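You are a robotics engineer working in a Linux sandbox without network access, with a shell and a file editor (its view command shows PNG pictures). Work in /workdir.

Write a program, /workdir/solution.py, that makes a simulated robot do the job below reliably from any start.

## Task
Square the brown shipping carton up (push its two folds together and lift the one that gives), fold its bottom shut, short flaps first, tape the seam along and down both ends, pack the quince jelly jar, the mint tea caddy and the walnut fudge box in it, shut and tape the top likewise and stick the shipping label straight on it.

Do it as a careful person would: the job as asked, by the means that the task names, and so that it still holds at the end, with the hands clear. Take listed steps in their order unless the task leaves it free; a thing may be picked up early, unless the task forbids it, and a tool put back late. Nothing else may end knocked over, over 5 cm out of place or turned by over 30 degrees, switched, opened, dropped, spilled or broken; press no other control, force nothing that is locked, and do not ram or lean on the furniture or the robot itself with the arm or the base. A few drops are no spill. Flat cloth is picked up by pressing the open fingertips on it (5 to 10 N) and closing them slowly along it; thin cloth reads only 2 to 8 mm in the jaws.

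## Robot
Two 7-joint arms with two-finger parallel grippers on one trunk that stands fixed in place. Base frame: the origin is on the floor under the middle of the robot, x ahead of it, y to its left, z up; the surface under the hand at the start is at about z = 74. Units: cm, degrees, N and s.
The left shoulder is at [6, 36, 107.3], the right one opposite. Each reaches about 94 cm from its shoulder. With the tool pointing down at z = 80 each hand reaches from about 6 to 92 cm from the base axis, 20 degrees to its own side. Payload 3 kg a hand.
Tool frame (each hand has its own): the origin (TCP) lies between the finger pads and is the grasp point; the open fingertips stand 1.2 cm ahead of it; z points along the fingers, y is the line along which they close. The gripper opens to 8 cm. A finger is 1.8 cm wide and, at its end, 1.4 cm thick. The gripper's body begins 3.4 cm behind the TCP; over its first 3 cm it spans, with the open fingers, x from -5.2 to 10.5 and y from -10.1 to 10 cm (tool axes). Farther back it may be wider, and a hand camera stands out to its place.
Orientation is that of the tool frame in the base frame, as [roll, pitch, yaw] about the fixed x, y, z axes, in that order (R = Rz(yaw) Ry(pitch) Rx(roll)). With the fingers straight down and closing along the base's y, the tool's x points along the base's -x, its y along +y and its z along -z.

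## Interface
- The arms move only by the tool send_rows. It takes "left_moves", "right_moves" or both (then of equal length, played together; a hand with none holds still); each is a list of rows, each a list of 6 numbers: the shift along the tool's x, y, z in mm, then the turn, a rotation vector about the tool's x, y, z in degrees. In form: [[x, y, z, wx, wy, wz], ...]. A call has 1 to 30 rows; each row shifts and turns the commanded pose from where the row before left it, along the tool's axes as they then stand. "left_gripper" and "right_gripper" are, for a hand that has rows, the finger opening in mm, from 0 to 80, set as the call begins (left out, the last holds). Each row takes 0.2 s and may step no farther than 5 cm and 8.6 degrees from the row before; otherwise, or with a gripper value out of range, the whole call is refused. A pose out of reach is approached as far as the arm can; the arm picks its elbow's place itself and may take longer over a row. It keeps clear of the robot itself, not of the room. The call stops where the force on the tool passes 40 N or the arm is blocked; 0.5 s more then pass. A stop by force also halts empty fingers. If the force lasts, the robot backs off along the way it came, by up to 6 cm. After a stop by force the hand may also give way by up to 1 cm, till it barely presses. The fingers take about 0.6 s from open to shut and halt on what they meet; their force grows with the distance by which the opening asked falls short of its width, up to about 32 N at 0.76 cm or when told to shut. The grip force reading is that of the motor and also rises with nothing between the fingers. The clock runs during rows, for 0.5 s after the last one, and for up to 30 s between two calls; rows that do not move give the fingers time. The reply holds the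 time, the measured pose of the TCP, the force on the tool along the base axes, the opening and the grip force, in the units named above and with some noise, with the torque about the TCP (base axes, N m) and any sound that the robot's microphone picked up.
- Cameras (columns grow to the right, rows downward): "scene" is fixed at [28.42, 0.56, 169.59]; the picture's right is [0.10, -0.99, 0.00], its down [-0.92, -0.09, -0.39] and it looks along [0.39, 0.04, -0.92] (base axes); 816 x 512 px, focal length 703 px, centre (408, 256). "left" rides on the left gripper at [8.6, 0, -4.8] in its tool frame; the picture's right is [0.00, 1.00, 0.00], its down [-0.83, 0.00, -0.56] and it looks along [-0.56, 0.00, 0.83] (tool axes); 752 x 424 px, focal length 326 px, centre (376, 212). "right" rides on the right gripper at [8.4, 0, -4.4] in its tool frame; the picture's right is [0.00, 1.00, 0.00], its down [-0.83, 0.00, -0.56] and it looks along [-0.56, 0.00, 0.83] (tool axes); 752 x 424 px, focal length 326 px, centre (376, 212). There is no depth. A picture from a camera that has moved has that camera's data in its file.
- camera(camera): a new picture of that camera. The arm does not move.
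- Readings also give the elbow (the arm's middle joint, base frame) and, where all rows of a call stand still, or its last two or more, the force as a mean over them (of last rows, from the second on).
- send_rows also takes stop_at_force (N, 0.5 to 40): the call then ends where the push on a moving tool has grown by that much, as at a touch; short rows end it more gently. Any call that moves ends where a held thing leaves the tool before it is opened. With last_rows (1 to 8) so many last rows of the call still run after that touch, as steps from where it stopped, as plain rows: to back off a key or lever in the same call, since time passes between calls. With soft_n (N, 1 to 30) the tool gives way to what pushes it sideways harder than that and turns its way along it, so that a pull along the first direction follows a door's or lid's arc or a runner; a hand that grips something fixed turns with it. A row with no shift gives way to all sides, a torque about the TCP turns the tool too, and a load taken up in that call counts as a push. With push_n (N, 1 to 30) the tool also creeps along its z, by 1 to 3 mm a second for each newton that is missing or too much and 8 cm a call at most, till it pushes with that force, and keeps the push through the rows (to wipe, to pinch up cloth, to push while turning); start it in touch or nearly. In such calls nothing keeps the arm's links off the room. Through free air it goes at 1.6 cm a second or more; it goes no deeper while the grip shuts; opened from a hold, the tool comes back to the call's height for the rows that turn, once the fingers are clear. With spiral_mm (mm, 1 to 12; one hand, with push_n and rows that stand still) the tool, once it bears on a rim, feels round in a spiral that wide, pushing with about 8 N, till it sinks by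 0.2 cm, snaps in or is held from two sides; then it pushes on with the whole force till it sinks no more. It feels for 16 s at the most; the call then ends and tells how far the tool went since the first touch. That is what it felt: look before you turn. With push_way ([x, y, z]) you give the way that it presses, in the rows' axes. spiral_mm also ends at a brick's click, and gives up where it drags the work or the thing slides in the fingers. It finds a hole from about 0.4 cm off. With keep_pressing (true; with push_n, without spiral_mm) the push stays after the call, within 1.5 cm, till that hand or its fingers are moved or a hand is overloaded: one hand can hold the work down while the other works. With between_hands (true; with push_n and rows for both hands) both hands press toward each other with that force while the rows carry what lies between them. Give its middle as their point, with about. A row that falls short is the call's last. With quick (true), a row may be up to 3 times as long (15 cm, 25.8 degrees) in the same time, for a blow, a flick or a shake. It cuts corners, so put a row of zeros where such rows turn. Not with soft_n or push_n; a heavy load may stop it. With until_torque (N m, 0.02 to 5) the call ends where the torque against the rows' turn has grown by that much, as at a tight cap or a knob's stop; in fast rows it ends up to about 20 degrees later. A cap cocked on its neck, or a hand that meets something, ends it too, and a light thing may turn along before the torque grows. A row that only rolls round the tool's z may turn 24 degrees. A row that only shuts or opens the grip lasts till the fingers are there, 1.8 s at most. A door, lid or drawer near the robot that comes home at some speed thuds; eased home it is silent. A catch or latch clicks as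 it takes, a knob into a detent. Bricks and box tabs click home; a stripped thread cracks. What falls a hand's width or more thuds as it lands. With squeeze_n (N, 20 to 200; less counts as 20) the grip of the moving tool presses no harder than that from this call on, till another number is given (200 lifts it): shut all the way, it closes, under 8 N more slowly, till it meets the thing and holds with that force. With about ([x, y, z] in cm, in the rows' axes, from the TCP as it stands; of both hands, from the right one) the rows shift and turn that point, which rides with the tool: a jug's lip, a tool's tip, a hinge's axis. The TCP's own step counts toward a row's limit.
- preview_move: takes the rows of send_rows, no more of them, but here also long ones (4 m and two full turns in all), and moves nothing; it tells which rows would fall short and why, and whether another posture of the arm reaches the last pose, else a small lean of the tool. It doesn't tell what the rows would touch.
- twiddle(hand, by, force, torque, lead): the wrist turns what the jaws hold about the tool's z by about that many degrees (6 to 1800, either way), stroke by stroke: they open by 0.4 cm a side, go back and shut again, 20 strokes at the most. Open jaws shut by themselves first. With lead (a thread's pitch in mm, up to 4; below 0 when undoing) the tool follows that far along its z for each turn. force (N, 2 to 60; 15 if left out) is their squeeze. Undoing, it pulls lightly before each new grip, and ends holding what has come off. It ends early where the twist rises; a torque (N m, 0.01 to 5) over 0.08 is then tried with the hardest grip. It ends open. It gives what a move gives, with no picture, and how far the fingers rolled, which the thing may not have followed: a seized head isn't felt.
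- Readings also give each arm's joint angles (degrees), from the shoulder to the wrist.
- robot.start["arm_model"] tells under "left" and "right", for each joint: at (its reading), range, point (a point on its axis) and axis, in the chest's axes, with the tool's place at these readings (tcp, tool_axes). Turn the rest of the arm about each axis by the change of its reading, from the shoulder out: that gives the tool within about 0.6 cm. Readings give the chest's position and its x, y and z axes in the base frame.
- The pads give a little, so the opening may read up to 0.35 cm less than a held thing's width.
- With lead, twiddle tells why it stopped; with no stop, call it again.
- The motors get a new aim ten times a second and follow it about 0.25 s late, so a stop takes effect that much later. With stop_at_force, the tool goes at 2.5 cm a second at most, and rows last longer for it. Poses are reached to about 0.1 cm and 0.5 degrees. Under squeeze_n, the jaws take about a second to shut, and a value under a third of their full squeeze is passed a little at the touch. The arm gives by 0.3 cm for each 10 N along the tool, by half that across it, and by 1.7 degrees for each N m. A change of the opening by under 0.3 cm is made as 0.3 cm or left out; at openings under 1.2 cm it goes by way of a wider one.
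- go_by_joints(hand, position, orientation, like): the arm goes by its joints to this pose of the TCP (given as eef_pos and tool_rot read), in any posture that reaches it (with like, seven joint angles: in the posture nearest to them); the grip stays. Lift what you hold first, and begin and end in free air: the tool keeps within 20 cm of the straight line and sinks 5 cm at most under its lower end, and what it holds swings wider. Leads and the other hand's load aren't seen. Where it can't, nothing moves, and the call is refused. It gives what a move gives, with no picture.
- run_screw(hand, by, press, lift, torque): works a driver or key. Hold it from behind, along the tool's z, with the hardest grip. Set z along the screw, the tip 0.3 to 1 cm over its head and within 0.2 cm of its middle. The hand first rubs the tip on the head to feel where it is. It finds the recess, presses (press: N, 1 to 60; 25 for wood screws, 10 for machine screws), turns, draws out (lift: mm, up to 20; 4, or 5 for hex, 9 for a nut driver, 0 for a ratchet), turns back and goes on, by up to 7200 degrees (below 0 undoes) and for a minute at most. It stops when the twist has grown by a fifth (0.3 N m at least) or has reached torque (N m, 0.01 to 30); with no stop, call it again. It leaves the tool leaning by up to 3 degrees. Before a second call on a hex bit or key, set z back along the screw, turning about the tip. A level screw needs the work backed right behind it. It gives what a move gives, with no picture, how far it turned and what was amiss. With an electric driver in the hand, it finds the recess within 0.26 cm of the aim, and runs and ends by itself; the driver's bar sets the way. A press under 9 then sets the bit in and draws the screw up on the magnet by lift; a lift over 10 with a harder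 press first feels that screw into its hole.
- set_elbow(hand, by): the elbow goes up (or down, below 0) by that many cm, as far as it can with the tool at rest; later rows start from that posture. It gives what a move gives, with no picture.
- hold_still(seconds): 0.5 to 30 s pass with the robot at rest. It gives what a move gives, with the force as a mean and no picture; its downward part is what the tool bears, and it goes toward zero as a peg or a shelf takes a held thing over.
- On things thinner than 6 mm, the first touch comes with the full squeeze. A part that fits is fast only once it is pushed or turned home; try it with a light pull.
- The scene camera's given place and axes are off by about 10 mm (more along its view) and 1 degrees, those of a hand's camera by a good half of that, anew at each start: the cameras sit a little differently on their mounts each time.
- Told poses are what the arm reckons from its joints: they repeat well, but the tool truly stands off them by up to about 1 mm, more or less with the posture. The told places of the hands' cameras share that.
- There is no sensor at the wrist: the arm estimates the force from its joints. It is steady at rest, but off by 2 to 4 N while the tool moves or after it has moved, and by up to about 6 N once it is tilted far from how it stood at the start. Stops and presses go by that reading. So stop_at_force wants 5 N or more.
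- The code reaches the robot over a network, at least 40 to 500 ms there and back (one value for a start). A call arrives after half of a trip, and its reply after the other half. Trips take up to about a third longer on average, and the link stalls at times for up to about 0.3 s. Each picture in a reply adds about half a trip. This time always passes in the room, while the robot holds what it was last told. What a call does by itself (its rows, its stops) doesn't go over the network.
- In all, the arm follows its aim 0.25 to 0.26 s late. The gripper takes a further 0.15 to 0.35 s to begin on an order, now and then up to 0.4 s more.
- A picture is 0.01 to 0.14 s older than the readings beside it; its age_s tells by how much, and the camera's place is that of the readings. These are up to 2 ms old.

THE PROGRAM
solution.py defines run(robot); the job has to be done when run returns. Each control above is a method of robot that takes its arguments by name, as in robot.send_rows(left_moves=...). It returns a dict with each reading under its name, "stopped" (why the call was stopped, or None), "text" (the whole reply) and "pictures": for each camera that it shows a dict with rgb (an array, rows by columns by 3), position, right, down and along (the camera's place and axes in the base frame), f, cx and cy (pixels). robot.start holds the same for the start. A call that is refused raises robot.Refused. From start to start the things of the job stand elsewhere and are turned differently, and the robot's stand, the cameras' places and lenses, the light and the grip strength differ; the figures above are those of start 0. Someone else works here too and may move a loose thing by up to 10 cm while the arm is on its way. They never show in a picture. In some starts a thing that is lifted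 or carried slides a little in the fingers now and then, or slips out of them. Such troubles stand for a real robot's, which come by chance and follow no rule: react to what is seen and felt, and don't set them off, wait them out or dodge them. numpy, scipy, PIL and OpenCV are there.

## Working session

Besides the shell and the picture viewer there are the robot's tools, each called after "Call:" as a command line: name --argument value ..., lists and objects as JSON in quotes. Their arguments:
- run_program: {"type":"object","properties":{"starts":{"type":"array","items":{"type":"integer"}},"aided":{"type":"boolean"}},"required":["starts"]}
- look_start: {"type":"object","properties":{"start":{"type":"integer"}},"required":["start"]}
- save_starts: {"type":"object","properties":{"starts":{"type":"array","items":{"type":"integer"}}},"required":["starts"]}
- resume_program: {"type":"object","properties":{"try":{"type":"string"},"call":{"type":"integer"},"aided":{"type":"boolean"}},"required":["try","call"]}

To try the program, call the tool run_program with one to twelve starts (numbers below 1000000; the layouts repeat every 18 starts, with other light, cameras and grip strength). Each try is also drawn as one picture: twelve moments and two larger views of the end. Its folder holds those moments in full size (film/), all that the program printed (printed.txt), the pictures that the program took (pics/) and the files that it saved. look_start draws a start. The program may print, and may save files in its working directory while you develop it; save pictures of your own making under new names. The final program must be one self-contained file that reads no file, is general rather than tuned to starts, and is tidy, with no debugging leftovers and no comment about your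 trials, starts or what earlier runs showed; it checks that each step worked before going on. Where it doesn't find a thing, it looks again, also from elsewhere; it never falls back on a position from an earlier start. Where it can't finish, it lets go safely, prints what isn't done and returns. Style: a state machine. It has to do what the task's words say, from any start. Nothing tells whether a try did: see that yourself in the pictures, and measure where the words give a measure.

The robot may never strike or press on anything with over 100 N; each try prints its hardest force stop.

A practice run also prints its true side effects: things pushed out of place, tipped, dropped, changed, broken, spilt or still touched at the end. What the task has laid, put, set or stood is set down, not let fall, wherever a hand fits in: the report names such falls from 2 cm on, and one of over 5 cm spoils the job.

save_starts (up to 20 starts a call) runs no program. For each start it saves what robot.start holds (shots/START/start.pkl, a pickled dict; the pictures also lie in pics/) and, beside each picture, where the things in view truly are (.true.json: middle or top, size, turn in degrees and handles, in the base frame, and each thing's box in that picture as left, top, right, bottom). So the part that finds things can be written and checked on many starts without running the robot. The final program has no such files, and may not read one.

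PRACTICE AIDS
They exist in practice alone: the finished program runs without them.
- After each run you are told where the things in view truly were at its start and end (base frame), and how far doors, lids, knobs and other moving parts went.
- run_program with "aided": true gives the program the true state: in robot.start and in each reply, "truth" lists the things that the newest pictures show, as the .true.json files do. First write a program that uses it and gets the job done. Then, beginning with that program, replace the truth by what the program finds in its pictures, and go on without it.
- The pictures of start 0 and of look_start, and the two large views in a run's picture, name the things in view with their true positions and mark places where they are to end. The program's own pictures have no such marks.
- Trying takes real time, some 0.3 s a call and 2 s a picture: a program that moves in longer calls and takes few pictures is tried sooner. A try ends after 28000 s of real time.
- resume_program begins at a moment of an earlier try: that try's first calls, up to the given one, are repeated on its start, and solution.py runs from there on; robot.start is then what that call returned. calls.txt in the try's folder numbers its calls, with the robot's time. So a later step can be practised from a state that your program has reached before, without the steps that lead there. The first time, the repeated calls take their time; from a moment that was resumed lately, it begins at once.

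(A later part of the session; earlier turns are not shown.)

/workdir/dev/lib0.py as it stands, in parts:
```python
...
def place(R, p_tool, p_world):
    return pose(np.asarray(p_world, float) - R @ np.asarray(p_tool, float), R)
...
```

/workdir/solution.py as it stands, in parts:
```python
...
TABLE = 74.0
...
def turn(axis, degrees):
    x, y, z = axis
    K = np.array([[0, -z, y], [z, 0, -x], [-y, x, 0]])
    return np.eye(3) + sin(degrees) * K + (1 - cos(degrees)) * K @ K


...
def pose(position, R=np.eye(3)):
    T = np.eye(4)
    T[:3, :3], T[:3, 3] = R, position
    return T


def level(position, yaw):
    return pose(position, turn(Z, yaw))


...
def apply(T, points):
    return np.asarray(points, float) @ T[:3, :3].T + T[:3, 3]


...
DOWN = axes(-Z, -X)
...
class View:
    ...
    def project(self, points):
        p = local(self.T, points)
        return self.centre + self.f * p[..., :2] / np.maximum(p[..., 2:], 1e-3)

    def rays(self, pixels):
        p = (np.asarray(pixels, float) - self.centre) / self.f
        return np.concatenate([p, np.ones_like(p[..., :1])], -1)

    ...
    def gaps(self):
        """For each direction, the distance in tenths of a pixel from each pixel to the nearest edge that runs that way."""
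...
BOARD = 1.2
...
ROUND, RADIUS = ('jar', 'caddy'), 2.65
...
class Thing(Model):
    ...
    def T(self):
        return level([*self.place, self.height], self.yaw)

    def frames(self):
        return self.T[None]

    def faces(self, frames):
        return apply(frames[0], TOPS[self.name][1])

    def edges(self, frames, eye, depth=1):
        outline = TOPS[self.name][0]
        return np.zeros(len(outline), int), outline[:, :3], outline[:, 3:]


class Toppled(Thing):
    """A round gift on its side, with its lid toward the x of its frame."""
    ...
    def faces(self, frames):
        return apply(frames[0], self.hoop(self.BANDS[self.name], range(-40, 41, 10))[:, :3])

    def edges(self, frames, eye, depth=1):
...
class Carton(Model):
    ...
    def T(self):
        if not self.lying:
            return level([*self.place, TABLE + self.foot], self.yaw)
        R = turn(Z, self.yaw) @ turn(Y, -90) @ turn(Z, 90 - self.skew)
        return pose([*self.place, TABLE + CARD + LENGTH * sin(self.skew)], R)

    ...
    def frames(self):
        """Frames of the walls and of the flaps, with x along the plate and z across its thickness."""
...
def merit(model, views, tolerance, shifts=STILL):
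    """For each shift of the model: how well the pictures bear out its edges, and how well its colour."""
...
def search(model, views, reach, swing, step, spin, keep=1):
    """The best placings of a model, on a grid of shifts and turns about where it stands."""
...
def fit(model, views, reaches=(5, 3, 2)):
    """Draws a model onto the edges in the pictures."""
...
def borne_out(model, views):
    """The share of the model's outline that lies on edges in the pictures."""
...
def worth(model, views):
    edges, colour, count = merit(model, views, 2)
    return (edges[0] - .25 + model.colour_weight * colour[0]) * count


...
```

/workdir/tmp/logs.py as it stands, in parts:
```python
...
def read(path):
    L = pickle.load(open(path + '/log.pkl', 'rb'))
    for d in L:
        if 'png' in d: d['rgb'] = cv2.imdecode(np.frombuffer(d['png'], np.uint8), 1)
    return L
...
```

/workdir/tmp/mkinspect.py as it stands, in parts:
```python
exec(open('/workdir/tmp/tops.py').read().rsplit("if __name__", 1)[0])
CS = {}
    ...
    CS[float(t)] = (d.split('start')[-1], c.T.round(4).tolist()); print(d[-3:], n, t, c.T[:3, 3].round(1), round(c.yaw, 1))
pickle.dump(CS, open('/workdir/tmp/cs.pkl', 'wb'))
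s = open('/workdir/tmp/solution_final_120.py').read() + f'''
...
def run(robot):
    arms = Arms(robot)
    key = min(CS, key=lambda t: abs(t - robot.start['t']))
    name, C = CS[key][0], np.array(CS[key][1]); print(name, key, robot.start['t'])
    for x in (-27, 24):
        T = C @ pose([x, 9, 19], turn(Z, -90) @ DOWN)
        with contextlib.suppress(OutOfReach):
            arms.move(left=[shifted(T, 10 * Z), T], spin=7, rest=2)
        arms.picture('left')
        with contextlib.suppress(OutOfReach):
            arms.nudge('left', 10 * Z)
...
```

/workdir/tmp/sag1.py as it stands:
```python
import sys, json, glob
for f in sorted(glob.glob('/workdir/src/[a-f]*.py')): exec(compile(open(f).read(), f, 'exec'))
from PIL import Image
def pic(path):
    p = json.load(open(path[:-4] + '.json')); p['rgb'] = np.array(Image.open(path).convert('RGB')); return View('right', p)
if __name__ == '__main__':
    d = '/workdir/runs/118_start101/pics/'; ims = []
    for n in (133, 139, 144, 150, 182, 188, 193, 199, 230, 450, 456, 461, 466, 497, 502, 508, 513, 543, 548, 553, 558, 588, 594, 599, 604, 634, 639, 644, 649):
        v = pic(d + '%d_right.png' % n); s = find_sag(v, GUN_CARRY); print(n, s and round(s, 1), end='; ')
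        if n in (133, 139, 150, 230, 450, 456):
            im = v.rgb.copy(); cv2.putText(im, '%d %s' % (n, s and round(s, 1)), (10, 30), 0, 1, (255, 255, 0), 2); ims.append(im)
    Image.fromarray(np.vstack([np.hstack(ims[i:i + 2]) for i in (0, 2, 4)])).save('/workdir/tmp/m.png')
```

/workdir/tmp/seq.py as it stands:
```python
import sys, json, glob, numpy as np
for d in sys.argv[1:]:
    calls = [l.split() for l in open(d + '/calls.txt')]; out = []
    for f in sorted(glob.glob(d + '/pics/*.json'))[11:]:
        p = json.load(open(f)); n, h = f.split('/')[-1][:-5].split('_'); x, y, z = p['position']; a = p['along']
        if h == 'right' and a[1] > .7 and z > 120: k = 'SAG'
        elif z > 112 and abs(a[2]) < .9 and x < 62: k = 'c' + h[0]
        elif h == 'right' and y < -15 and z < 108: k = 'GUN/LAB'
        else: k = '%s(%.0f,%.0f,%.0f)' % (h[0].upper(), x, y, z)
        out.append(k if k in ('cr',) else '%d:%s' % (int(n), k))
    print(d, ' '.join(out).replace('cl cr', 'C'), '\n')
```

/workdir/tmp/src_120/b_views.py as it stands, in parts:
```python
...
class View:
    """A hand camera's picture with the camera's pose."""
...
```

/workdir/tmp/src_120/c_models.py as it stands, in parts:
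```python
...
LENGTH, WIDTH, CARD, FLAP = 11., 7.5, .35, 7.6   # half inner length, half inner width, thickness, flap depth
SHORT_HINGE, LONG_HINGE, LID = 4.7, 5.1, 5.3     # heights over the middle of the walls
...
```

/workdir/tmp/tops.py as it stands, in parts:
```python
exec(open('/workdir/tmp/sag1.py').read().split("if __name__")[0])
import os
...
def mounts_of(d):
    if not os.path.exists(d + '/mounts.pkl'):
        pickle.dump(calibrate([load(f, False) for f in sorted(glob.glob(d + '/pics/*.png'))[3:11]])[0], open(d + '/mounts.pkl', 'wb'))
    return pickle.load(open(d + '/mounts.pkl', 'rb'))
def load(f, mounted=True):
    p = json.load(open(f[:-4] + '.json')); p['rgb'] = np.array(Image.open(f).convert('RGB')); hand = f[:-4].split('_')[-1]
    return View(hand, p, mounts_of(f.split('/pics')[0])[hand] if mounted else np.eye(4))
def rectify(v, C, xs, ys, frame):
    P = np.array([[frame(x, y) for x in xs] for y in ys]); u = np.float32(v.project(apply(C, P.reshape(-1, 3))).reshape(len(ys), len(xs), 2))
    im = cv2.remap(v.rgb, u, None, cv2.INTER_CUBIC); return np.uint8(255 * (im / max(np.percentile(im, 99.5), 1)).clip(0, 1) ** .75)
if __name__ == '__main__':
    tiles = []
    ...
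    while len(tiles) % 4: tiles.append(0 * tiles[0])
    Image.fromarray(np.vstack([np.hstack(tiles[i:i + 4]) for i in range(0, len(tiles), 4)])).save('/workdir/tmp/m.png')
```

Call:
resume_program --try "120_start123" --call 383

```text
start 123: the program ran to its end; ended at 1051 s after 6 calls; force stops 0; side effects: none; picture: runs/121_start123/film.png
truly, at the start (base frame, cm): brown shipping carton middle [74.2, 1.5, 74.2], turned -90.0 degrees; quince jelly jar middle [61.5, 26.1, 78.7], turned -104.0 degrees; brown shipping carton inside top [69.7, 1.5, 81.8], turned -90.0 degrees; mint tea caddy middle [70.7, 23.8, 78.9], turned -104.0 degrees; walnut fudge box middle [79.9, 21.5, 77.2], turned -104.0 degrees; shipping label middle [83.8, -33.9, 82.7], turned -95.0 degrees; gift board middle [70.7, 23.8, 74.6], turned -104.0 degrees; brown shipping carton back bottom flap middle [65.3, -13.5, 75.1], turned to 0.0 degrees (shut 90.0, open 0.0); brown shipping carton back wall middle [74.2, -13.5, 75.1], turned to 178.0 degrees (shut 90.0, open 0.0); brown shipping carton left bottom flap middle [65.7, 5.0, 74.8], turned to 0.0 degrees (shut 90.0, open 0.0); brown shipping carton back top flap middle [83.1, -13.5, 75.1], turned to 0.0 degrees (shut 90.0, open 0.0); brown shipping carton front bottom flap middle [65.3, 1.5, 74.2], turned to 0.0 degrees (shut 90.0, open 0.0); brown shipping carton left wall middle [74.2, 5.0, 74.8], turned to 2.0 degrees (shut 90.0, open 0.0); label feeder middle [86.4, -34.2, 78.9], turned -95.0 degrees; mailing board middle [76.2, -40.4, 74.6], turned -95.0 degrees; brown shipping carton front top flap middle [83.1, 1.5, 74.2], turned to 0.0 degrees (shut 90.0, open 0.0)
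truly, at the end (base frame, cm): brown shipping carton middle [66.4, -13.0, 79.2], turned 160.0 degrees; shipping label middle [68.0, -9.1, 84.5], turned -110.0 degrees; brown shipping carton back top flap middle [70.1, -2.0, 84.3], turned to 90.3 degrees (shut 90.0, open 0.0); brown shipping carton left top flap middle [75.8, -8.3, 83.9], turned to 90.0 degrees (shut 90.0, open 0.0); brown shipping carton front top flap middle [67.7, -9.4, 84.3], turned to 90.3 degrees (shut 90.0, open 0.0); brown shipping carton right top flap middle [62.1, -3.1, 83.9], turned to 90.0 degrees (shut 90.0, open 0.0); brown shipping carton back wall middle [71.5, 1.6, 79.2], turned to 91.3 degrees (shut 90.0, open 0.0); brown shipping carton left wall middle [79.4, -9.6, 79.2], turned to 88.7 degrees (shut 90.0, open 0.0); brown shipping carton right wall middle [58.5, -1.8, 79.2], turned to 88.7 degrees (shut 90.0, open 0.0); carton leaflet middle [105.9, -6.6, 87.3], turned -89.0 degrees; gift board middle [70.7, 23.8, 74.6], turned -104.0 degrees; red tape gun middle [72.9, -46.1, 78.1], turned -6.0 degrees
truly, parts that move: brown shipping carton back bottom flap turns from 90 (shut) to 0 (open) degrees: 0 at the start, -1.3 to 90.4 on the way, 90 at the end; brown shipping carton back wall turns from 90 (shut) to 0 (open) degrees: 178 at the start, 45 to 178 on the way, 91.3 at the end; brown shipping carton left bottom flap turns from 90 (shut) to 0 (open) degrees: 0 at the start, -1.4 to 149.3 on the way, 89.7 at the end; brown shipping carton back top flap turns from 90 (shut) to 0 (open) degrees: 0 at the start, -121.2 to 90.3 on the way, 90.3 at the end; brown shipping carton front bottom flap turns from 90 (shut) to 0 (open) degrees: 0 at the start, -1.9 to 90.3 on the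 way, 90 at the end; brown shipping carton left wall turns from 90 (shut) to 0 (open) degrees: 2 at the start, 2 to 135 on the way, 88.7 at the end; brown shipping carton front top flap turns from 90 (shut) to 0 (open) degrees: 0 at the start, -117.8 to 90.3 on the way, 90.3 at the end; brown shipping carton left top flap turns from 90 (shut) to 0 (open) degrees: 0 at the start, -1.7 to 146.6 on the way, 90 at the end
123 1041.0 1041.0
```

```bash
cd /workdir && export OMP_NUM_THREADS=1 && ls runs/121_start123/pics && cat > tmp/legs_view.py <<'E'
exec(open('/workdir/tmp/tops.py').read().rsplit("if __name__", 1)[0])
CS = {n: np.array(C) for n, C in pickle.load(open('/workdir/tmp/cs.pkl', 'rb')).values()}
tiles = []
for d in sys.argv[1:]:
    n = d.split('start')[-1]; C = CS[n]; M = mounts_of('/workdir/runs/120_start' + n)['left']; pair = []
    for f, s in zip(sorted(glob.glob(d + '/pics/*left.png'))[-2:], (-1, 1)):
        p = json.load(open(f[:-4] + '.json')); p['rgb'] = np.array(Image.open(f).convert('RGB')); v = View('left', p, M)
        im = rectify(v, C, np.arange(-7.5, 7.5, .06), np.arange(6, -6, -.06), lambda y, z: (s * LENGTH, y, z))
        im = np.uint8(255 * (im / np.percentile(im[30:170], 97)).clip(0, 1))
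        for cm in range(0, 11): cv2.line(im, (0, int((6 - LID + cm) / .06)), (8 if cm % 5 else 18, int((6 - LID + cm) / .06)), (0, 255, 255))
        cv2.putText(im, n + (' near' if s < 0 else ' far'), (22, 105), 0, .5, (0, 0, 255), 2); pair.append(im)
    tiles.append(np.hstack(pair))
while len(tiles) % 3: tiles.append(0 * tiles[0])
Image.fromarray(np.vstack([np.hstack(tiles[i:i + 3]) for i in range(0, len(tiles), 3)])).save('/workdir/tmp/m.png')
E
python3 tmp/legs_view.py runs/121_start123
```

```text
437_left.json
437_left.png
440_left.json
440_left.png
```

View /workdir/tmp/m.png

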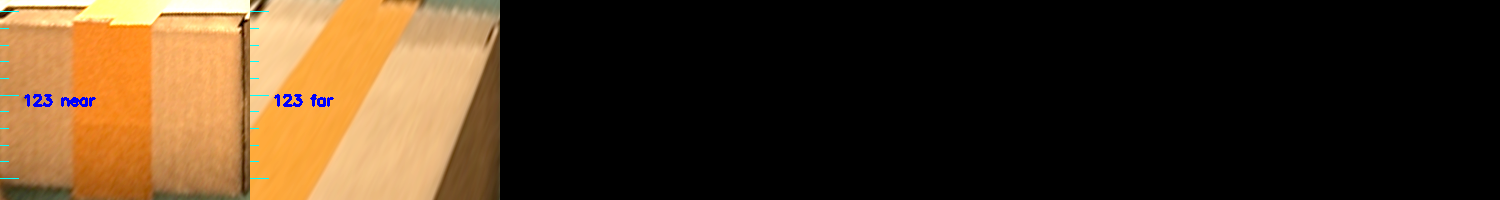

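```bash
cd /workdir && export OMP_NUM_THREADS=1 && python3 - <<'E'
s=open('tmp/mkinspect.py').read()
s=s.replace("for x in (-27, 24):\n        T = C @ pose([x, 9, 19], turn(Z, -90) @ DOWN)","for at, yaw in (([-27, 9, 19], -90), ([14, 0, 19], -140)):\n        T = C @ pose(at, turn(Z, yaw) @ DOWN)")
open('tmp/mkinspect.py','w').write(s)
E
python3 tmp/mkinspect.py >/dev/null; tail -12 solution.py | cut -c1-150
```

```text
CS = {1243.4: ('101', [[0.9926, 0.1213, 0.0, 63.9156], [-0.1213, 0.9926, 0.0, -5.5693], [0.0, 0.0, 1.0, 79.3], [0.0, 0.0, 0.0, 1.0]]), 1201.9: ('113',
def run(robot):
    arms = Arms(robot)
    key = min(CS, key=lambda t: abs(t - robot.start['t']))
    name, C = CS[key][0], np.array(CS[key][1]); print(name, key, robot.start['t'])
    for at, yaw in (([-27, 9, 19], -90), ([14, 0, 19], -140)):
        T = C @ pose(at, turn(Z, yaw) @ DOWN)
        with contextlib.suppress(OutOfReach):
            arms.move(left=[shifted(T, 10 * Z), T], spin=7, rest=2)
        arms.picture('left')
        with contextlib.suppress(OutOfReach):
            arms.nudge('left', 10 * Z)
```

Call:
resume_program --try "120_start123" --call 383

```text
start 123: the program ran to its end; ended at 1051 s after 6 calls; force stops 0; side effects: none; picture: runs/122_start123/film.png
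truly, at the start (base frame, cm): brown shipping carton middle [74.2, 1.5, 74.2], turned -90.0 degrees; quince jelly jar middle [61.5, 26.1, 78.7], turned -104.0 degrees; brown shipping carton inside top [69.7, 1.5, 81.8], turned -90.0 degrees; mint tea caddy middle [70.7, 23.8, 78.9], turned -104.0 degrees; walnut fudge box middle [79.9, 21.5, 77.2], turned -104.0 degrees; shipping label middle [83.8, -33.9, 82.7], turned -95.0 degrees; gift board middle [70.7, 23.8, 74.6], turned -104.0 degrees; brown shipping carton back bottom flap middle [65.3, -13.5, 75.1], turned to 0.0 degrees (shut 90.0, open 0.0); brown shipping carton back wall middle [74.2, -13.5, 75.1], turned to 178.0 degrees (shut 90.0, open 0.0); brown shipping carton left bottom flap middle [65.7, 5.0, 74.8], turned to 0.0 degrees (shut 90.0, open 0.0); brown shipping carton back top flap middle [83.1, -13.5, 75.1], turned to 0.0 degrees (shut 90.0, open 0.0); brown shipping carton front bottom flap middle [65.3, 1.5, 74.2], turned to 0.0 degrees (shut 90.0, open 0.0); brown shipping carton left wall middle [74.2, 5.0, 74.8], turned to 2.0 degrees (shut 90.0, open 0.0); label feeder middle [86.4, -34.2, 78.9], turned -95.0 degrees; mailing board middle [76.2, -40.4, 74.6], turned -95.0 degrees; brown shipping carton front top flap middle [83.1, 1.5, 74.2], turned to 0.0 degrees (shut 90.0, open 0.0)
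truly, at the end (base frame, cm): brown shipping carton middle [66.4, -13.0, 79.2], turned 160.0 degrees; shipping label middle [68.0, -9.1, 84.5], turned -110.0 degrees; brown shipping carton back top flap middle [70.1, -2.0, 84.3], turned to 90.3 degrees (shut 90.0, open 0.0); brown shipping carton front top flap middle [67.7, -9.4, 84.3], turned to 90.3 degrees (shut 90.0, open 0.0); brown shipping carton left top flap middle [75.8, -8.3, 83.9], turned to 90.0 degrees (shut 90.0, open 0.0); brown shipping carton right top flap middle [62.1, -3.1, 83.9], turned to 90.0 degrees (shut 90.0, open 0.0); brown shipping carton back wall middle [71.5, 1.6, 79.2], turned to 91.3 degrees (shut 90.0, open 0.0); brown shipping carton left wall middle [79.4, -9.6, 79.2], turned to 88.7 degrees (shut 90.0, open 0.0); brown shipping carton right wall middle [58.5, -1.8, 79.2], turned to 88.7 degrees (shut 90.0, open 0.0); carton leaflet middle [105.9, -6.6, 87.3], turned -89.0 degrees; red tape gun middle [72.9, -46.1, 78.1], turned -6.0 degrees; gift board middle [70.7, 23.8, 74.6], turned -104.0 degrees
truly, parts that move: brown shipping carton back bottom flap turns from 90 (shut) to 0 (open) degrees: 0 at the start, 0 to 0 on the way, 0 at the end; brown shipping carton back wall turns from 90 (shut) to 0 (open) degrees: 178 at the start, 91.3 to 178 on the way, 91.3 at the end; brown shipping carton left bottom flap turns from 90 (shut) to 0 (open) degrees: 0 at the start, 0 to 0 on the way, 0 at the end; brown shipping carton back top flap turns from 90 (shut) to 0 (open) degrees: 0 at the start, 0 to 90.3 on the way, 90.3 at the end; brown shipping carton front bottom flap turns from 90 (shut) to 0 (open) degrees: 0 at the start, 0 to 0 on the way, 0 at the end; brown shipping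 carton left wall turns from 90 (shut) to 0 (open) degrees: 2 at the start, 2 to 88.7 on the way, 88.7 at the end; brown shipping carton front top flap turns from 90 (shut) to 0 (open) degrees: 0 at the start, 0 to 90.3 on the way, 90.3 at the end; brown shipping carton right top flap turns from 90 (shut) to 0 (open) degrees: 90 at the start, 90 to 90 on the way, 90 at the end
123 1041.0 1041.0
```

```bash
cd /workdir && export OMP_NUM_THREADS=1 && cp tmp/solution_final_120.py solution.py && python3 tmp/legs_view.py runs/122_start123 && python3 - <<'E'
from PIL import Image
import numpy as np, glob
a=np.array(Image.open('/workdir/tmp/m.png'))[:, :752]
b=np.array(Image.open('/workdir/runs/120_start118/pics/287_left.png').convert('RGB'))
c=np.array(Image.open(sorted(glob.glob('/workdir/runs/122_start123/pics/*left.png'))[-1]).convert('RGB'))
Image.fromarray(np.vstack([np.hstack([a,0*a]),np.hstack([c,b])])).save('/workdir/tmp/m.png')
E
sed -n 108,250p solution.py; sed -n 310,395p solution.py; sed -n 492,628p solution.py; sed -n 1098,1117p solution.py; sed -n 1526,1660p solution.py
```

```text
def other_hand(hand):
    return 'right' if hand == 'left' else 'left'


DOWN = axes(-Z, -X)


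# ---------------------------------------------------------------- pictures

DIRECTIONS = 12
STILL = np.zeros((1, 3))

# Colours, as the logarithms of red over green, blue over green and green, each with its spread.
COLOURS = {
    'mat': ((-.1, -.25, 4.4), (.17, .17, 1.5)), 'card': ((.33, -.46, 4.3), (.2, .25, 2)),
    'gift board': ((.28, -.5, 4.6), (.2, .22, 1.1)), 'mailing board': ((.24, -.38, 4.8), (.22, .25, 1.2)),
    'jar': ((.3, -.78, 4.6), (.25, .3, 1.3)), 'caddy': ((-.45, -.58, 4.4), (.33, .35, 1.3)),
    'fudge': ((.12, -.19, 5.1), (.23, .23, 1.1)), 'label': ((.04, -.05, 5.35), (.23, .23, 1)),
    'gun': ((1, -.1, 4.2), (.6, .45, 1.6)),
}


class View:
    """A hand camera's picture with the camera's pose."""

    def __init__(self, hand, picture, mount=np.eye(4)):
        self.hand, self.rgb = hand, np.ascontiguousarray(picture['rgb'])
        self.f, self.centre = picture['f'], np.array([picture['cx'], picture['cy']], float) - .5
        self.told = pose(picture['position'], axes(picture['along'], picture['right']))
        self.T = self.told @ mount
        self.size = np.array(self.rgb.shape[1::-1])
        self.maps = {}

    def project(self, points):
        p = local(self.T, points)
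        return self.centre + self.f * p[..., :2] / np.maximum(p[..., 2:], 1e-3)

    def rays(self, pixels):
        p = (np.asarray(pixels, float) - self.centre) / self.f
        return np.concatenate([p, np.ones_like(p[..., :1])], -1)

    def free(self, pixels, margin=3):
        """Which pixels lie inside the picture and clear of the camera's own open fingers."""
        u, v = np.moveaxis(self.rays(pixels)[..., :2], -1, 0)
        inside = ((pixels >= margin) & (pixels <= self.size - 1 - margin)).all(-1)
        return inside & ~((v > .2) & (abs(u) > .3) & (abs(u) < .62 + 1.3 * (v - .2)))

    def usable(self):
        return np.array([self.free(np.column_stack(np.broadcast_arrays(np.arange(self.size[0]), row))) for row in range(self.size[1])])

    def tones(self):
        return cv2.GaussianBlur(np.log(self.rgb + np.float32(10)), (0, 0), .9)

    def gaps(self):
        """For each direction, the distance in tenths of a pixel from each pixel to the nearest edge that runs that way."""
        dx, dy = (cv2.Sobel(self.tones, -1, *order, scale=125) for order in ((1, 0), (0, 1)))
        edges = (cv2.Canny(np.int16(dx), np.int16(dy), 35, 80, L2gradient=True) > 0) & self.usable
        a, b = (cv2.GaussianBlur(term.sum(2), (0, 0), 1.5) for term in (-2 * dx * dy, dy * dy - dx * dx))
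        direction = np.arctan2(a, b) * DIRECTIONS / (2 * np.pi)
        clear = (np.uint8(~edges | (abs(wrap(direction - k, DIRECTIONS)) > 1)) for k in range(DIRECTIONS))
        return np.array([cv2.convertScaleAbs(cv2.distanceTransform(mask, cv2.DIST_L2, 3).clip(0, 25), alpha=10) for mask in clear])

    def support(self, tolerance, direction, row, column):
        """Near 1 on an edge that runs in this direction, and near 0 on average, however busy the picture is."""
        near = np.exp(-.5 * (np.arange(256, dtype=np.float32) / (10 * tolerance)) ** 2)
        if tolerance not in self.maps:
            self.maps[tolerance] = np.array([cv2.blur(near[gaps], (61, 61))[::8, ::8].copy() for gaps in self.gaps])
        return (near[self.gaps[direction, row, column]] - self.maps[tolerance][direction, row >> 3, column >> 3]) * self.usable[row, column]

    def likeness(self, colour, points, shifts=STILL):
        """For each shift of the points: 1 where they have this colour, -1 where they have another, 0 where they are not seen."""
        if colour not in self.maps:
            middle, spread = np.float32(COLOURS[colour])
            off = (self.tones @ np.float32([[1, 0, 0], [-1, -1, 1], [0, 1, 0]]) - middle) / spread
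            self.maps[colour] = np.int8((200 * np.exp(-.5 * (off ** 2).sum(2) ** 2) - 100) * self.usable)
        return self.maps[colour][self.trace(points, Z, shifts)[1:]] / 100

    def trace(self, points, tangents=Z, shifts=STILL):
        """For each shift of the points: the direction of their tangents in the picture, their row and their column."""
        R = self.T[:3, :3]
        x, y, z = np.float32(local(self.T, points).T)[:, None] + np.float32(shifts @ R).T[..., None]
        u, v = x / np.maximum(z, 1e-3), y / np.maximum(z, 1e-3)
        dx, dy, dz = np.float32(tangents @ R).T
        direction = np.int32(np.arctan2(dy - v * dz, dx - u * dz) * (DIRECTIONS / np.pi) + (DIRECTIONS + .5)) % DIRECTIONS
        column, row = (np.int32(np.clip(self.f * w + float(c + .5), 0, n - 1)) for w, c, n in zip((u, v), self.centre, self.size))
        return direction, row, column

    def edge_near(self, pixels, normals, reach):
        """How far along each normal the clearest edge within reach lies, and whether there is one."""
        steps = np.arange(-reach - 1, reach + 1.1, .5)
        slope = 0
        for aside in (-1.5, 0, 1.5):
            line = (pixels + aside * normals[:, ::-1] * [1, -1])[:, None] + steps[:, None] * normals[:, None]
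            tones = cv2.remap(self.tones, np.float32(line), None, cv2.INTER_LINEAR)
            slope = slope + (tones[:, 2:] - tones[:, :-2]) / 3
        slope = np.linalg.norm(slope, axis=2)
        before, at, after = slope[:, :-2], slope[:, 1:-1], slope[:, 2:]
        merit = np.sqrt(at) * ((at >= before) & (at > after) & (at > .03)) * np.exp(-(steps[2:-2] / reach) ** 2)
        best = np.arange(len(pixels)), merit.argmax(1)
        between = (after - before)[best] / np.maximum((2 * at - before - after)[best], 1e-6) / 4
        return steps[2:-2][best[1]] + between, merit[best] > 0


def calibrate(views):
    """Corrections to the told mounts of the hand cameras, from features matched between overlapping views."""
    sift, matcher, found = cv2.SIFT_create(2500, contrastThreshold=.012), cv2.BFMatcher(), []
    for view in views:
        grey = cv2.cvtColor(view.rgb, cv2.COLOR_RGB2GRAY)
        keys, marks = sift.detectAndCompute(np.uint8(255 * np.sqrt(grey / 255)), None)
        pixels = np.array([k.pt for k in keys]) - .25
        keep = view.free(pixels) & (np.array([k.size for k in keys]) < 12)
        found.append((view.rays(pixels[keep]), np.sqrt(marks[keep] / marks[keep].sum(1, keepdims=True))))
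    pairs = []
    for i, j in itertools.combinations(range(len(views)), 2):
        good = [a for a, b in matcher.knnMatch(found[i][1], found[j][1], k=2) if a.distance < .8 * b.distance]
        pairs.append((views[i], views[j], found[i][0][[m.queryIdx for m in good]], found[j][0][[m.trainIdx for m in good]]))

    def mounts(p):
        return {hand: pose(q[:3], Rotation.from_rotvec(q[3:], degrees=True).as_matrix()) for hand, q in zip(HANDS, p.reshape(2, 6))}

    def misses(p):
        M, out = mounts(p), []
        for a, b, ra, rb in pairs:
            T = np.linalg.inv(a.told @ M[a.hand]) @ b.told @ M[b.hand]
            E = np.cross(T[:3, 3], T[:3, :3].T).T
            la, lb = rb @ E.T, ra @ E
            out.append(a.f * (ra * la).sum(1) / np.sqrt((la[:, :2] ** 2 + lb[:, :2] ** 2).sum(1) + 1e-12))
        return np.concatenate(out)

    p = np.zeros(12)
    for scale, gate in ((3, 14), (1, 6), (.4, 2)):
        use = abs(misses(p)) < gate
        p = least_squares(lambda q: np.r_[misses(q)[use], q * .6], p, loss='cauchy', f_scale=scale).x
    return mounts(p), int((abs(misses(p)) < .8).sum())


# ---------------------------------------------------------------- the things of the job

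LENGTH, WIDTH, CARD, FLAP = 11., 7.5, .35, 7.6   # half inner length, half inner width, thickness, flap depth
SHORT_HINGE, LONG_HINGE, LID = 4.7, 5.1, 5.3     # heights over the middle of the walls
TOPS = {
    'mailing board': (rectangle((-16.5, 16.5), (-13.75, 13.75), BOARD), lattice((-15, 15), (-12, 12), (BOARD, BOARD))[::26]),
    'gift board': (rectangle((-14.5, 14.5), (-5, 5), BOARD), lattice((-13.5, 13.5), (-4, 4), (BOARD, BOARD))[::10]),
    'label': (rectangle((-5.8, 5.8), (-3.85, 3.85), 8.8), lattice((-5, 5), (-3.2, 3.2), (8.7, 8.7))[::6]),
    'gun': (np.vstack([rectangle((-15.3, -2.3), (-2.7, -.7), 5.4, 40), ring(3.8, .95, 6.6, 3.75), ring(3.8, .95, 6.6, 5.5)]),
            lattice((-14.5, -3), (-1.7, -1.7), (5.6, 5.6))[::4]),
    'jar': (ring(0, 0, 8.25, 2.6), ring(0, 0, 8.3, 1.7)[::4, :3]),
    'caddy': (ring(0, 0, 8.6, 2.58), ring(0, 0, 8.7, 1.7)[::4, :3]),
    'fudge': (rectangle((-2.3, 2.3), (-3.75, 3.75), 5.2, 40), lattice((-1.7, 1.7), (-3, 3), (5.2, 5.2))[::4]),
}


def plate_rims(halves):
    """Points along the rims of plates: the plate of each, its place and tangent there, and the two faces that meet at it."""
    rims = []
    for part, half in enumerate(halves):
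        for along, a, b in itertools.product((0, 1), (1, -1), (1, -1)):
            tangent, faces = np.eye(3)[along], a * np.eye(3)[1 - along] + b * Z
            if part < 4 or faces[1] >= 0:
                rims += [(part, faces * half + at * tangent, tangent, faces)
                         for at in np.linspace(.6 - half[along], half[along] - .6, round(2 * half[along]))]
    return [np.array(column) for column in zip(*rims)]


class Model:
    """Something that stands at a place, turned by a yaw, and is made of parts that each have a frame."""
    colour_weight = .12

    def changed(self, **changes):
        other = copy.deepcopy(self)
        vars(other).update(changes)
        return other

    def nudged(self, by):
        return self.changed(place=self.place + by[:2], yaw=wrap(self.yaw + by[2]))


class Thing(Model):
    """A rigid thing that stands level, known by its top."""

    def __init__(self, name, T):
        self.name, self.place, self.height, self.yaw = name, T[:2, 3], T[2, 3], yaw_of(T)
        self.slack = np.array([3, 3, 10. * (name not in ROUND)])
        if name in ROUND:
            self.colour_weight = .3

    @property
    def T(self):
        return level([*self.place, self.height], self.yaw)

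    def frames(self):
        return self.T[None]

    def faces(self, frames):
        return apply(frames[0], TOPS[self.name][1])

    def edges(self, frames, eye, depth=1):
        outline = TOPS[self.name][0]
        return np.zeros(len(outline), int), outline[:, :3], outline[:, 3:]


class Toppled(Thing):
    """A round gift on its side, with its lid toward the x of its frame."""
    BANDS = {'jar': 2.9, 'caddy': 1.7}   # where it has the colour of its top, however it has rolled

    def __init__(self, name, T):
        super().__init__(name, T)
        self.slack[2] = 10

    @staticmethod
    def hoop(x, angles):
        """Points and tangents round the gift, at angles from its upper side."""
        return np.array([[x, RADIUS * sin(a), AXIS[2] + RADIUS * cos(a), 0, cos(a), -sin(a)] for a in angles])

    def faces(self, frames):
        return apply(frames[0], self.hoop(self.BANDS[self.name], range(-40, 41, 10))[:, :3])

    def edges(self, frames, eye, depth=1):
        x, y, z = local(frames[0], eye) - AXIS
        facing, half = math.degrees(math.atan2(y, z)), GIFTS[self.name] / 2
        sides = [[at, *point[1:3], *X] for point in self.hoop(0, (facing - 85, facing + 85)) for at in np.linspace(.7 - half, half - .7, 12)]
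        ends = [self.hoop(end * half, facing + 180 * (end * x > half) + np.linspace(-65, 65, 10)) for end in (1, -1)]
        outline = np.vstack([sides, *ends])
        return np.zeros(len(outline), int), outline[:, :3], outline[:, 3:]


# ---------------------------------------------------------------- finding things

def merit(model, views, tolerance, shifts=STILL):
    """For each shift of the model: how well the pictures bear out its edges, and how well its colour."""
    frames, edges, colour, count = model.frames(), 0, 0, 0
    for view in views:
        parts, points, tangents = model.edges(frames, view.T[:3, 3])
        spots = view.trace(in_base(frames, parts, points), in_base(frames, parts, tangents, False), shifts)
        edges, count = edges + view.support(tolerance, *spots).sum(1), count + len(parts)
        colour = colour + view.likeness(model.name, model.faces(frames), shifts).mean(1)
    return edges / count, colour / len(views), count


def search(model, views, reach, swing, step, spin, keep=1):
    """The best placings of a model, on a grid of shifts and turns about where it stands."""
    xs, ys, yaws = (np.arange(-(most // by), most // by + 1) * by for most, by in zip((*np.broadcast_to(reach, 2), swing), (step, step, spin)))
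    shifts = np.array(list(itertools.product(xs, ys, [0])))
    scale = np.mean([view.f / np.linalg.norm(view.T[:3, 3] - model.T[:3, 3]) for view in views])
    tolerance = min((2, 3.5, 6), key=lambda pixels: abs(pixels - .6 * step * scale))
    scores = []
    for yaw in yaws:
        turned = model.changed(yaw=model.yaw + yaw)
        merits = (merit(turned, views, tolerance, some) for some in np.array_split(shifts, 1 + len(shifts) // 1000))
        scores.append(np.concatenate([edges + model.colour_weight * colour for edges, colour, _ in merits]))
    scores, found = np.array(scores), []
    for _ in range(keep):
        i, j = np.unravel_index(scores.argmax(), scores.shape)
        found.append(model.changed(place=model.place + shifts[j, :2], yaw=wrap(model.yaw + yaws[i])))
        scores[np.ix_(abs(yaws - yaws[i]) <= 3 * spin, abs(shifts - shifts[j]).max(1) <= 2 * step)] = -9
    return found


def sightings(model, view, reach, depth=1):
    """The model's edge points that are in view, the normals there, and where the picture has an edge near them, if it has."""
    frames = model.frames()
    parts, points, tangents = model.edges(frames, view.T[:3, 3], depth)
    pixels, further = (view.project(in_base(frames, parts, points + k * tangents)) for k in (0, .1))
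    normals = (further - pixels)[:, ::-1] * [1, -1]
    normals /= np.linalg.norm(normals, axis=1, keepdims=True) + 1e-9
    offsets, met = view.edge_near(pixels, normals, reach)
    return [column[view.free(pixels)] for column in (met, parts, points, normals, pixels + offsets[:, None] * normals)]


def fit(model, views, reaches=(5, 3, 2)):
    """Draws a model onto the edges in the pictures."""
    for reach in reaches:
        marks = [[column[met] for column in columns] for met, *columns in (sightings(model, view, reach) for view in views)]

        def misses(by):
            frames = model.nudged(by * model.slack).frames()
            return np.concatenate([((view.project(in_base(frames, parts, points)) - goals) * normals).sum(1)
                                   for view, (parts, points, normals, goals) in zip(views, marks)] + [by])

        model = model.nudged(least_squares(misses, 0. * model.slack, loss='cauchy', f_scale=reach / 3, ftol=1e-3).x * model.slack)
    return model


def borne_out(model, views):
    """The share of the model's outline that lies on edges in the pictures."""
    frames, gaps = model.frames(), []
    for view in views:
        parts, points, tangents = model.edges(frames, view.T[:3, 3], depth=9)
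        spots = view.trace(in_base(frames, parts, points), in_base(frames, parts, tangents, False))
        gaps += list(view.gaps[spots][view.usable[spots[1:]]])
    return np.less(gaps, 22).sum() / max(len(gaps), 25)


def settle_flaps(carton, views):
    """Tries each upper flap at all angles and leaves it at the one that the pictures bear out best."""
    for flap in (1, 3, 0, 2):
        options = []
        for change in np.arange(-168, 169, 6):
            other = carton.changed()
            other.flaps[0, flap] += change
            if -125 < other.flaps[0, flap] < (100 if flap % 2 else 150):
                options.append((worth(other, views) - 3 * min(abs(change) / 30, 1), other))
        carton = max(options, key=lambda option: option[0])[1]
    return carton


def worth(model, views):
    edges, colour, count = merit(model, views, 2)
    return (edges[0] - .25 + model.colour_weight * colour[0]) * count


def best(options, views, count=1):
    return sorted(options, key=lambda option: -worth(option, views))[:count]


def find_carton(views, guess, reach=12, swing=24):
    """The carton near where and as it is guessed to be, or None if the pictures do not bear that out."""
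    flat, loose = guess.skew < 10, guess.flaps[:, ::2].max() < 30
    skews = [guess.skew] if flat else (78, 90, 102) if loose else [90]
    rough = [found for skew in skews for found in search(guess.changed(skew=skew), views, reach, swing, 1.2, 6, keep=3)]
    finer = [search(option.changed(skew=option.skew + change), views, 1.5, 6, .5, 2)[0]
             for option in rough for change in ([0] if flat else (-4, 0, 4))]
    carton, = best([fit(option, views, (5, 3)) for option in best(finer, views, 4)], views)
    for _ in range(2):
        if len(views) > 1 and carton.slack.all():
            carton = settle_flaps(carton, views)
        carton = fit(carton, views)
    return carton if borne_out(carton, views) > .58 else None


def find_lost_carton(views, carton):
    found = [find_carton(views, posture, 18, 90) for posture in carton.postures()]
    return max(filter(None, found), key=lambda option: worth(option, views), default=None)


def find_thing(name, views, guess, reach=13, swing=45, shaded=False, kind=Thing):
    """The pose of a thing near the guessed one and at its height, or None if the pictures show none."""
    thing, radius = kind(name, guess), np.linalg.norm(TOPS[name][0][:, :2], axis=1).max()
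    spin, turns = min(15, 75 / radius), thing.slack[2] > 0
    rough = search(thing, views, reach, swing * turns, min(1.3, radius / 3), spin, keep=5)
    finer = [search(option, views, 1.3, spin * turns, .3, spin / 3)[0] for option in rough]
    thing, = best([fit(option, views) for option in best(finer, views, 4)], views)
    if borne_out(thing, views) > .6 and (shaded or merit(thing, views, 2)[1][0] > -.15):
        return thing.T


def find_lost_gift(name, views, around, reach):
    """The ways in which a gift may stand or lie near a place and at its height, each with the share of it that is borne out."""
    kinds = (Thing, Toppled) if name in ROUND else (Thing,)
    found = {kind: find_thing(name, views, around, reach, 180, kind=kind) for kind in kinds}
    gifts = [kind(name, T) for kind, T in found.items() if T is not None]
    return {gift: borne_out(gift, views) for gift in gifts if merit(gift, views, 2)[1][0] > 0}


def find_edge(views, outside, inward):
    """Where the mat begins on the way inward from a place outside it, or None."""
    line = outside + np.arange(0, 45, .25)[:, None] * inward
    rows = line[:, None] + np.arange(-20, 21, 2)[:, None] * np.cross(inward, Z)
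    mat = sum(view.likeness('mat', rows.reshape(-1, 3)) for view in views).reshape(len(line), -1).mean(1)
    rise = np.convolve(mat, np.repeat([1, -1], 10), 'valid')
    return pose(line[rise.argmax() + 10]) if rise.max() > 10 else None


    def see_thing(self, name, hand, hover, kind=Thing):
        """Finds a thing from the pose that hover gives for it, and follows it if it has been moved."""
        for attempt in range(4):
            guess = self.things[name]
            views = self.look(**{hand: hover(guess)})
            found = find_thing(name, views, guess, kind=kind)
            for view in self.look_round(hand, guess) if found is None else ():
                views.append(view)
                found = find_thing(name, views, guess, 6 + 6 * len(views), 90, kind=kind)
                if found is not None:
                    break
            if found is None:
                break
            found = self.locate(name, found)
            if np.max(np.divide(apart(found, guess), (1, 8))) < 1:
                if len(views) > 1:
                    self.look(**{hand: hover(found)})
                return found
        raise Setback(f'the {name} is not where it can be seen')

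    def pick_gift(self):
        arms, name = self.arms, self.due
        if name is None:
            self.done.add('packing the gifts')
            return 'raise_flaps'
        if not self.stands_at(0, 1.5):
            self.shove(self.site)
        berth = BERTHS[name]
        hold = pose(np.add(berth.grip, BOARD * Z), gift_tool(name))

        def grip_of(T):
            return level(T[:3, 3], wrap(yaw_of(T if name == 'fudge' else self.things['gift board']), 180)) @ hold

        grip = grip_of(self.see_thing(name, 'left', lambda T: shifted(grip_of(T), 10 * Z)))
        self.grasp_gift(grip, 10 * berth.width + 16)
        arms.move(left=self.off_wall(lifted(grip, TABLE + 19.5 + berth.grip[2])), step=2)
        return 'put_gift'

    def grasp_gift(self, grip, gape):
        arms, name, berth = self.arms, self.due, BERTHS[self.due]
        if clearance(apply(grip, hand_points(8)), {'wall': self.things['wall']}) < 0:
            raise Setback(f'the {name} is too near the wall')
        arms.move(left=shifted(grip, 4.5 * Z), step=2, grip=gape)
        if arms.move(left=grip, step=.5, stop_at_force=10):
            raise Setback(f'the fingers came down on the {name}')
        for opening in berth.openings:
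            if arms.grip('left', opening, squeeze_n=20) > berth.width - 1 and arms.holds('left', 7.5):
                self.held, self.gift_place = name, grip
                return
        raise Setback(f'the fingers missed the {name}')

    def put_gift(self):
        arms, name = self.arms, self.held
        above, *way = packing_poses(self.see_carton('right').T, name)
        arms.park('right')
        arms.move(left=above, step=2, spin=5)
        arms.move(left=way, step=.5, stop_at_force=12)
        if arms.at('left')[2, 3] > way[-1][2, 3] + 2:
            arms.move(left=lifted(arms.aim['left'], above[2, 3]), step=1.5)
            raise Setback(f'the {name} met something on its way down')
        arms.grip('left', 10 * arms.width('left') + 9)
        self.held = None
        arms.move(left=way[-2::-1] + [above], step=1)
        return 'check_gift'

    def check_gift(self):
        """Looks down into the carton for the gift that is due."""
        name, C = self.due, self.carton.T
        berth = C @ pose([*np.subtract(BERTHS[name].way[-1], BERTHS[name].grip)[:2], 1.5 * CARD - LID - BOARD])
        views = []
        for above in [packing_poses(C, name)[0]] + [C @ pose([x, y, 22], DOWN) for x, y in ((4, -2), (1, 3))]:
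            views += self.look(left=above)
            if find_thing(name, views, berth, 2.5, 20, shaded=True) is not None:
                self.packed.append(name)
                return 'pick_gift'
        return 'seek_gift'

    def searches(self):
        """Yields views, a place and a reach: for the carton's inside, the flap that gifts are carried over, and the table."""
        C, floor = self.carton.T, TABLE - BOARD / 2
        views = [view for y in (-3, 5) for view in self.look(left=C @ pose([-2, y, 26], DOWN))]
        yield views, lifted(C, floor), 9
        yield views, C @ pose([0, WIDTH + FLAP / 2, LONG_HINGE + 1 - BOARD]), 10
        for x, toward in itertools.product((-8, 4), ([4, -22], [16, 0], [4, 22])):
            eye = self.things['gift board'][:2, 3] + [x - self.visit, 0]
            target = [*eye + toward, floor]
            yield self.look(left=sight([*eye, 106], target)), pose(target), (24, 18)

    def seek_gift(self):
        """Looks for a gift that got away."""
        name, C = self.due, self.see_carton().T
        self.arms.park('right')
        found = {}
        for where in self.searches():
            found.update(find_lost_gift(name, *where))
            if max(found.values(), default=0) > .8:
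                break
        if not found:
            raise Setback(f'the {name} is not where it can be seen')
        gift = max(found, key=found.get)
        if (abs(local(C, gift.T[:3, 3])[:2]) < (LENGTH, WIDTH)).all():
            self.packed.append(name)
            return 'pick_gift'
        self.locate(name, gift.T)
        return 'pick_toppled_gift' if isinstance(gift, Toppled) else 'pick_gift'

    def pick_toppled_gift(self):
        """Takes a toppled gift in a way that the hand has room for. The carton makes way if it has to."""
        name, board = self.due, self.things['gift board']
        T = self.see_thing(name, 'left', lambda T: sight([T[0, 3] - 7, board[1, 3], 104], T[:3, 3]), Toppled)
        views = [self.snap('left')]
        seen = {other: find_thing(other, views, self.things[other]) for other in GIFTS if other not in self.packed + [name]}
        others = {other: place for other, place in {**self.things, **dict.fromkeys(GIFTS), **seen}.items() if place is not None}
        yaw, lean, slide = toppled_approach(T, self.carton, others, self.edge)
        if slide.any():
            self.shove(self.carton.place + slide)
            return 'seek_gift'
        grip, self.held_by_lid = T @ toppled_grip(yaw, lean), abs(yaw) < 45 and lean > 0
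        self.reach_out(grip, rolled_joints(grip))
        self.grasp_gift(grip, 80)
        return 'set_gift_down'

    def set_gift_down(self):
        """Stands a toppled gift up beside the gift board. One that is not held by its lid is laid there, to be taken anew."""
        board, grip = self.things['gift board'], self.gift_place
        self.draw_back()
        if self.held_by_lid:
            self.release_gift(righting_pose(board, self.held), RIGHTING_JOINTS)
        else:
            self.release_gift(pose(board[:3, 3] + [4, 17, RADIUS], grip[:3, :3]), rolled_joints(grip))
        return 'seek_gift'

    def release_gift(self, T, like):
        self.reach_out(T, like)
        self.arms.move(left=shifted(T, 3 * Z), step=2)
        self.arms.move(left=shifted(T, -.4 * Z), step=.3, stop_at_force=8)
        self.arms.grip('left', 80)
        self.held = None
        self.arms.move(left=T @ pose(-5 * Z), step=1.5)
        self.draw_back()

    def reach_out(self, T, like):
        """Brings the left hand above a pose, in a posture like the given one."""
        first, *way = detour(self.things['gift board'], T)
        self.arms.jump('left', first, like)
        self.arms.move(left=way, step=2)

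    def draw_back(self):
        """Brings the left hand back from the work, into its easy posture."""
        way = detour(self.things['gift board'], self.arms.aim['left'])
        self.arms.move(left=way[::-1], step=2)
        self.arms.jump('left', pose(way[0][:3, 3], DOWN), EASY_JOINTS['left'])

    # ------------------------------------------------------------ label
```

View /workdir/tmp/m.png

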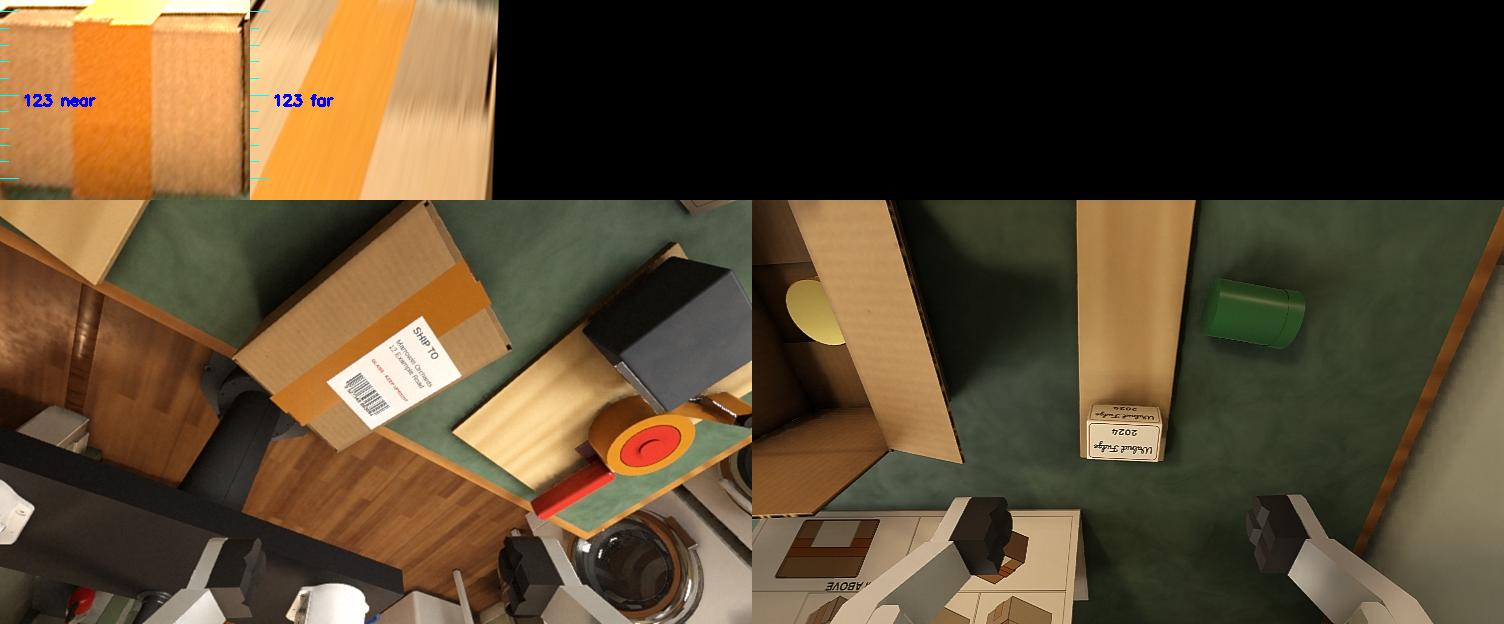

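```bash
cd /workdir && export OMP_NUM_THREADS=1 && md5sum solution.py && head -12 tmp/sag1.py && python3 tmp/seq.py runs/120_start118 | tr ' ' '\n' | awk -F: '$1>=255 && $1<=420' | tr '\n' ' ' && cat > tmp/tc1.py <<'E'
exec(open('/workdir/tmp/tops.py').read().rsplit("if __name__", 1)[0])
floor = TABLE - BOARD / 2
def onplane(v, px, z):
    r = v.T[:3, :3] @ v.rays(px); return v.T[:3, 3] + r * (z - v.T[2, 3]) / r[2]
if __name__ == '__main__':
    v = load('runs/120_start118/pics/287_left.png')
    p = onplane(v, [503, 113], TABLE + RADIUS); print('caddy near', p)
    ims = []
    for z in (floor, TABLE - BOARD):
        for yaw in (80, -100):
            g = Toppled('caddy', level([*p[:2], z], yaw)); g = search(g, [v], 2, 20, .3, 5)[0]; g = fit(g, [v])
            print(z, g.place.round(1), round(g.yaw), 'borne %.2f' % borne_out(g, [v]), 'merit', np.round([m[0] for m in merit(g, [v], 2)[:2]], 2), 'worth %.1f' % worth(g, [v]))
            im = v.rgb.copy(); im = cv2.resize(np.uint8(255 * (im / 255) ** .6), None, fx=2, fy=2)
            _, P, _ = g.edges(g.frames(), v.T[:3, 3])
            for q in v.project(apply(g.T, P)): cv2.circle(im, tuple(np.int32(2 * q + .5)), 1, (255, 0, 0), -1)
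            for q in v.project(g.faces(g.frames())): cv2.circle(im, tuple(np.int32(2 * q + .5)), 1, (0, 0, 255), -1)
            ims.append(im[110:340, 850:1160])
    e = np.uint8(255 * (v.gaps.min(0) == 0)); ims.append(np.dstack([cv2.resize(e, None, fx=2, fy=2)[110:340, 850:1160]] * 3))
    Image.fromarray(np.hstack(ims)).save('tmp/m.png')
    t = v.tones @ np.float32([[1, 0, 0], [-1, -1, 1], [0, 1, 0]]); print('caddy', t[115:135, 480:520].mean((0, 1)), 'mat', t[160:200, 480:520].mean((0, 1)))
E
python3 tmp/tc1.py
```

```text
7ac0d43c81039c6fb70fb34b5a6ebeef  solution.py
import sys, json, glob
for f in sorted(glob.glob('/workdir/src/[a-f]*.py')): exec(compile(open(f).read(), f, 'exec'))
from PIL import Image
def pic(path):
    p = json.load(open(path[:-4] + '.json')); p['rgb'] = np.array(Image.open(path).convert('RGB')); return View('right', p)
if __name__ == '__main__':
    d = '/workdir/runs/118_start101/pics/'; ims = []
    for n in (133, 139, 144, 150, 182, 188, 193, 199, 230, 450, 456, 461, 466, 497, 502, 508, 513, 543, 548, 553, 558, 588, 594, 599, 604, 634, 639, 644, 649):
        v = pic(d + '%d_right.png' % n); s = find_sag(v, GUN_CARRY); print(n, s and round(s, 1), end='; ')
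        if n in (133, 139, 150, 230, 450, 456):
            im = v.rgb.copy(); cv2.putText(im, '%d %s' % (n, s and round(s, 1)), (10, 30), 0, 1, (255, 255, 0), 2); ims.append(im)
    Image.fromarray(np.vstack([np.hstack(ims[i:i + 2]) for i in (0, 2, 4)])).save('/workdir/tmp/m.png')
262:L(60,10,106) 264:L(55,27,97) 277:C 281:L(49,-4,110) 283:L(49,4,110) 285:L(55,27,106) 287:L(55,27,106) 289:L(55,26,106) 292:L(67,27,106) 294:L(67,26,106) 296:L(67,26,106) 305:C 309:L(49,-4,110) 311:L(49,4,110) 314:L(54,27,106) 316:L(54,26,106) 318:L(54,26,106) 320:L(66,27,106) 322:L(66,27,106) 324:L(66,26,106) 333:C 337:L(49,-4,110) 339:L(49,4,110) 341:L(53,27,106) 343:L(53,27,106) 345:L(53,26,106) 347:L(65,26,106) 349:L(65,27,106) 351:L(65,26,106) 353:L(54,26,104) 354:L(54,26,104) 373:C 377:L(49,-4,110) 379:L(49,4,110) 381:L(52,27,106) 383:L(52,26,106) 385:L(59,42,96) 400:L(56,-0,105) 402:L(73,35,95) 417:L(59,5,103) caddy near [60.77239319 38.16930774 76.65      ]
73.4 [60.9 37.5] 81 borne 0.55 merit [0.45 0.92] worth 21.1
73.4 [60.8 37.1] -98 borne 0.48 merit [0.43 0.93] worth 20.4
72.8 [60.9 37.6] 81 borne 0.77 merit [0.61 0.93] worth 28.3
72.8 [60.9 37.6] -99 borne 0.77 merit [0.61 0.92] worth 28.1
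caddy [-0.5202942 -0.6399239  4.428532 ] mat [-0.11194119 -0.33149284  4.2840223 ]
```

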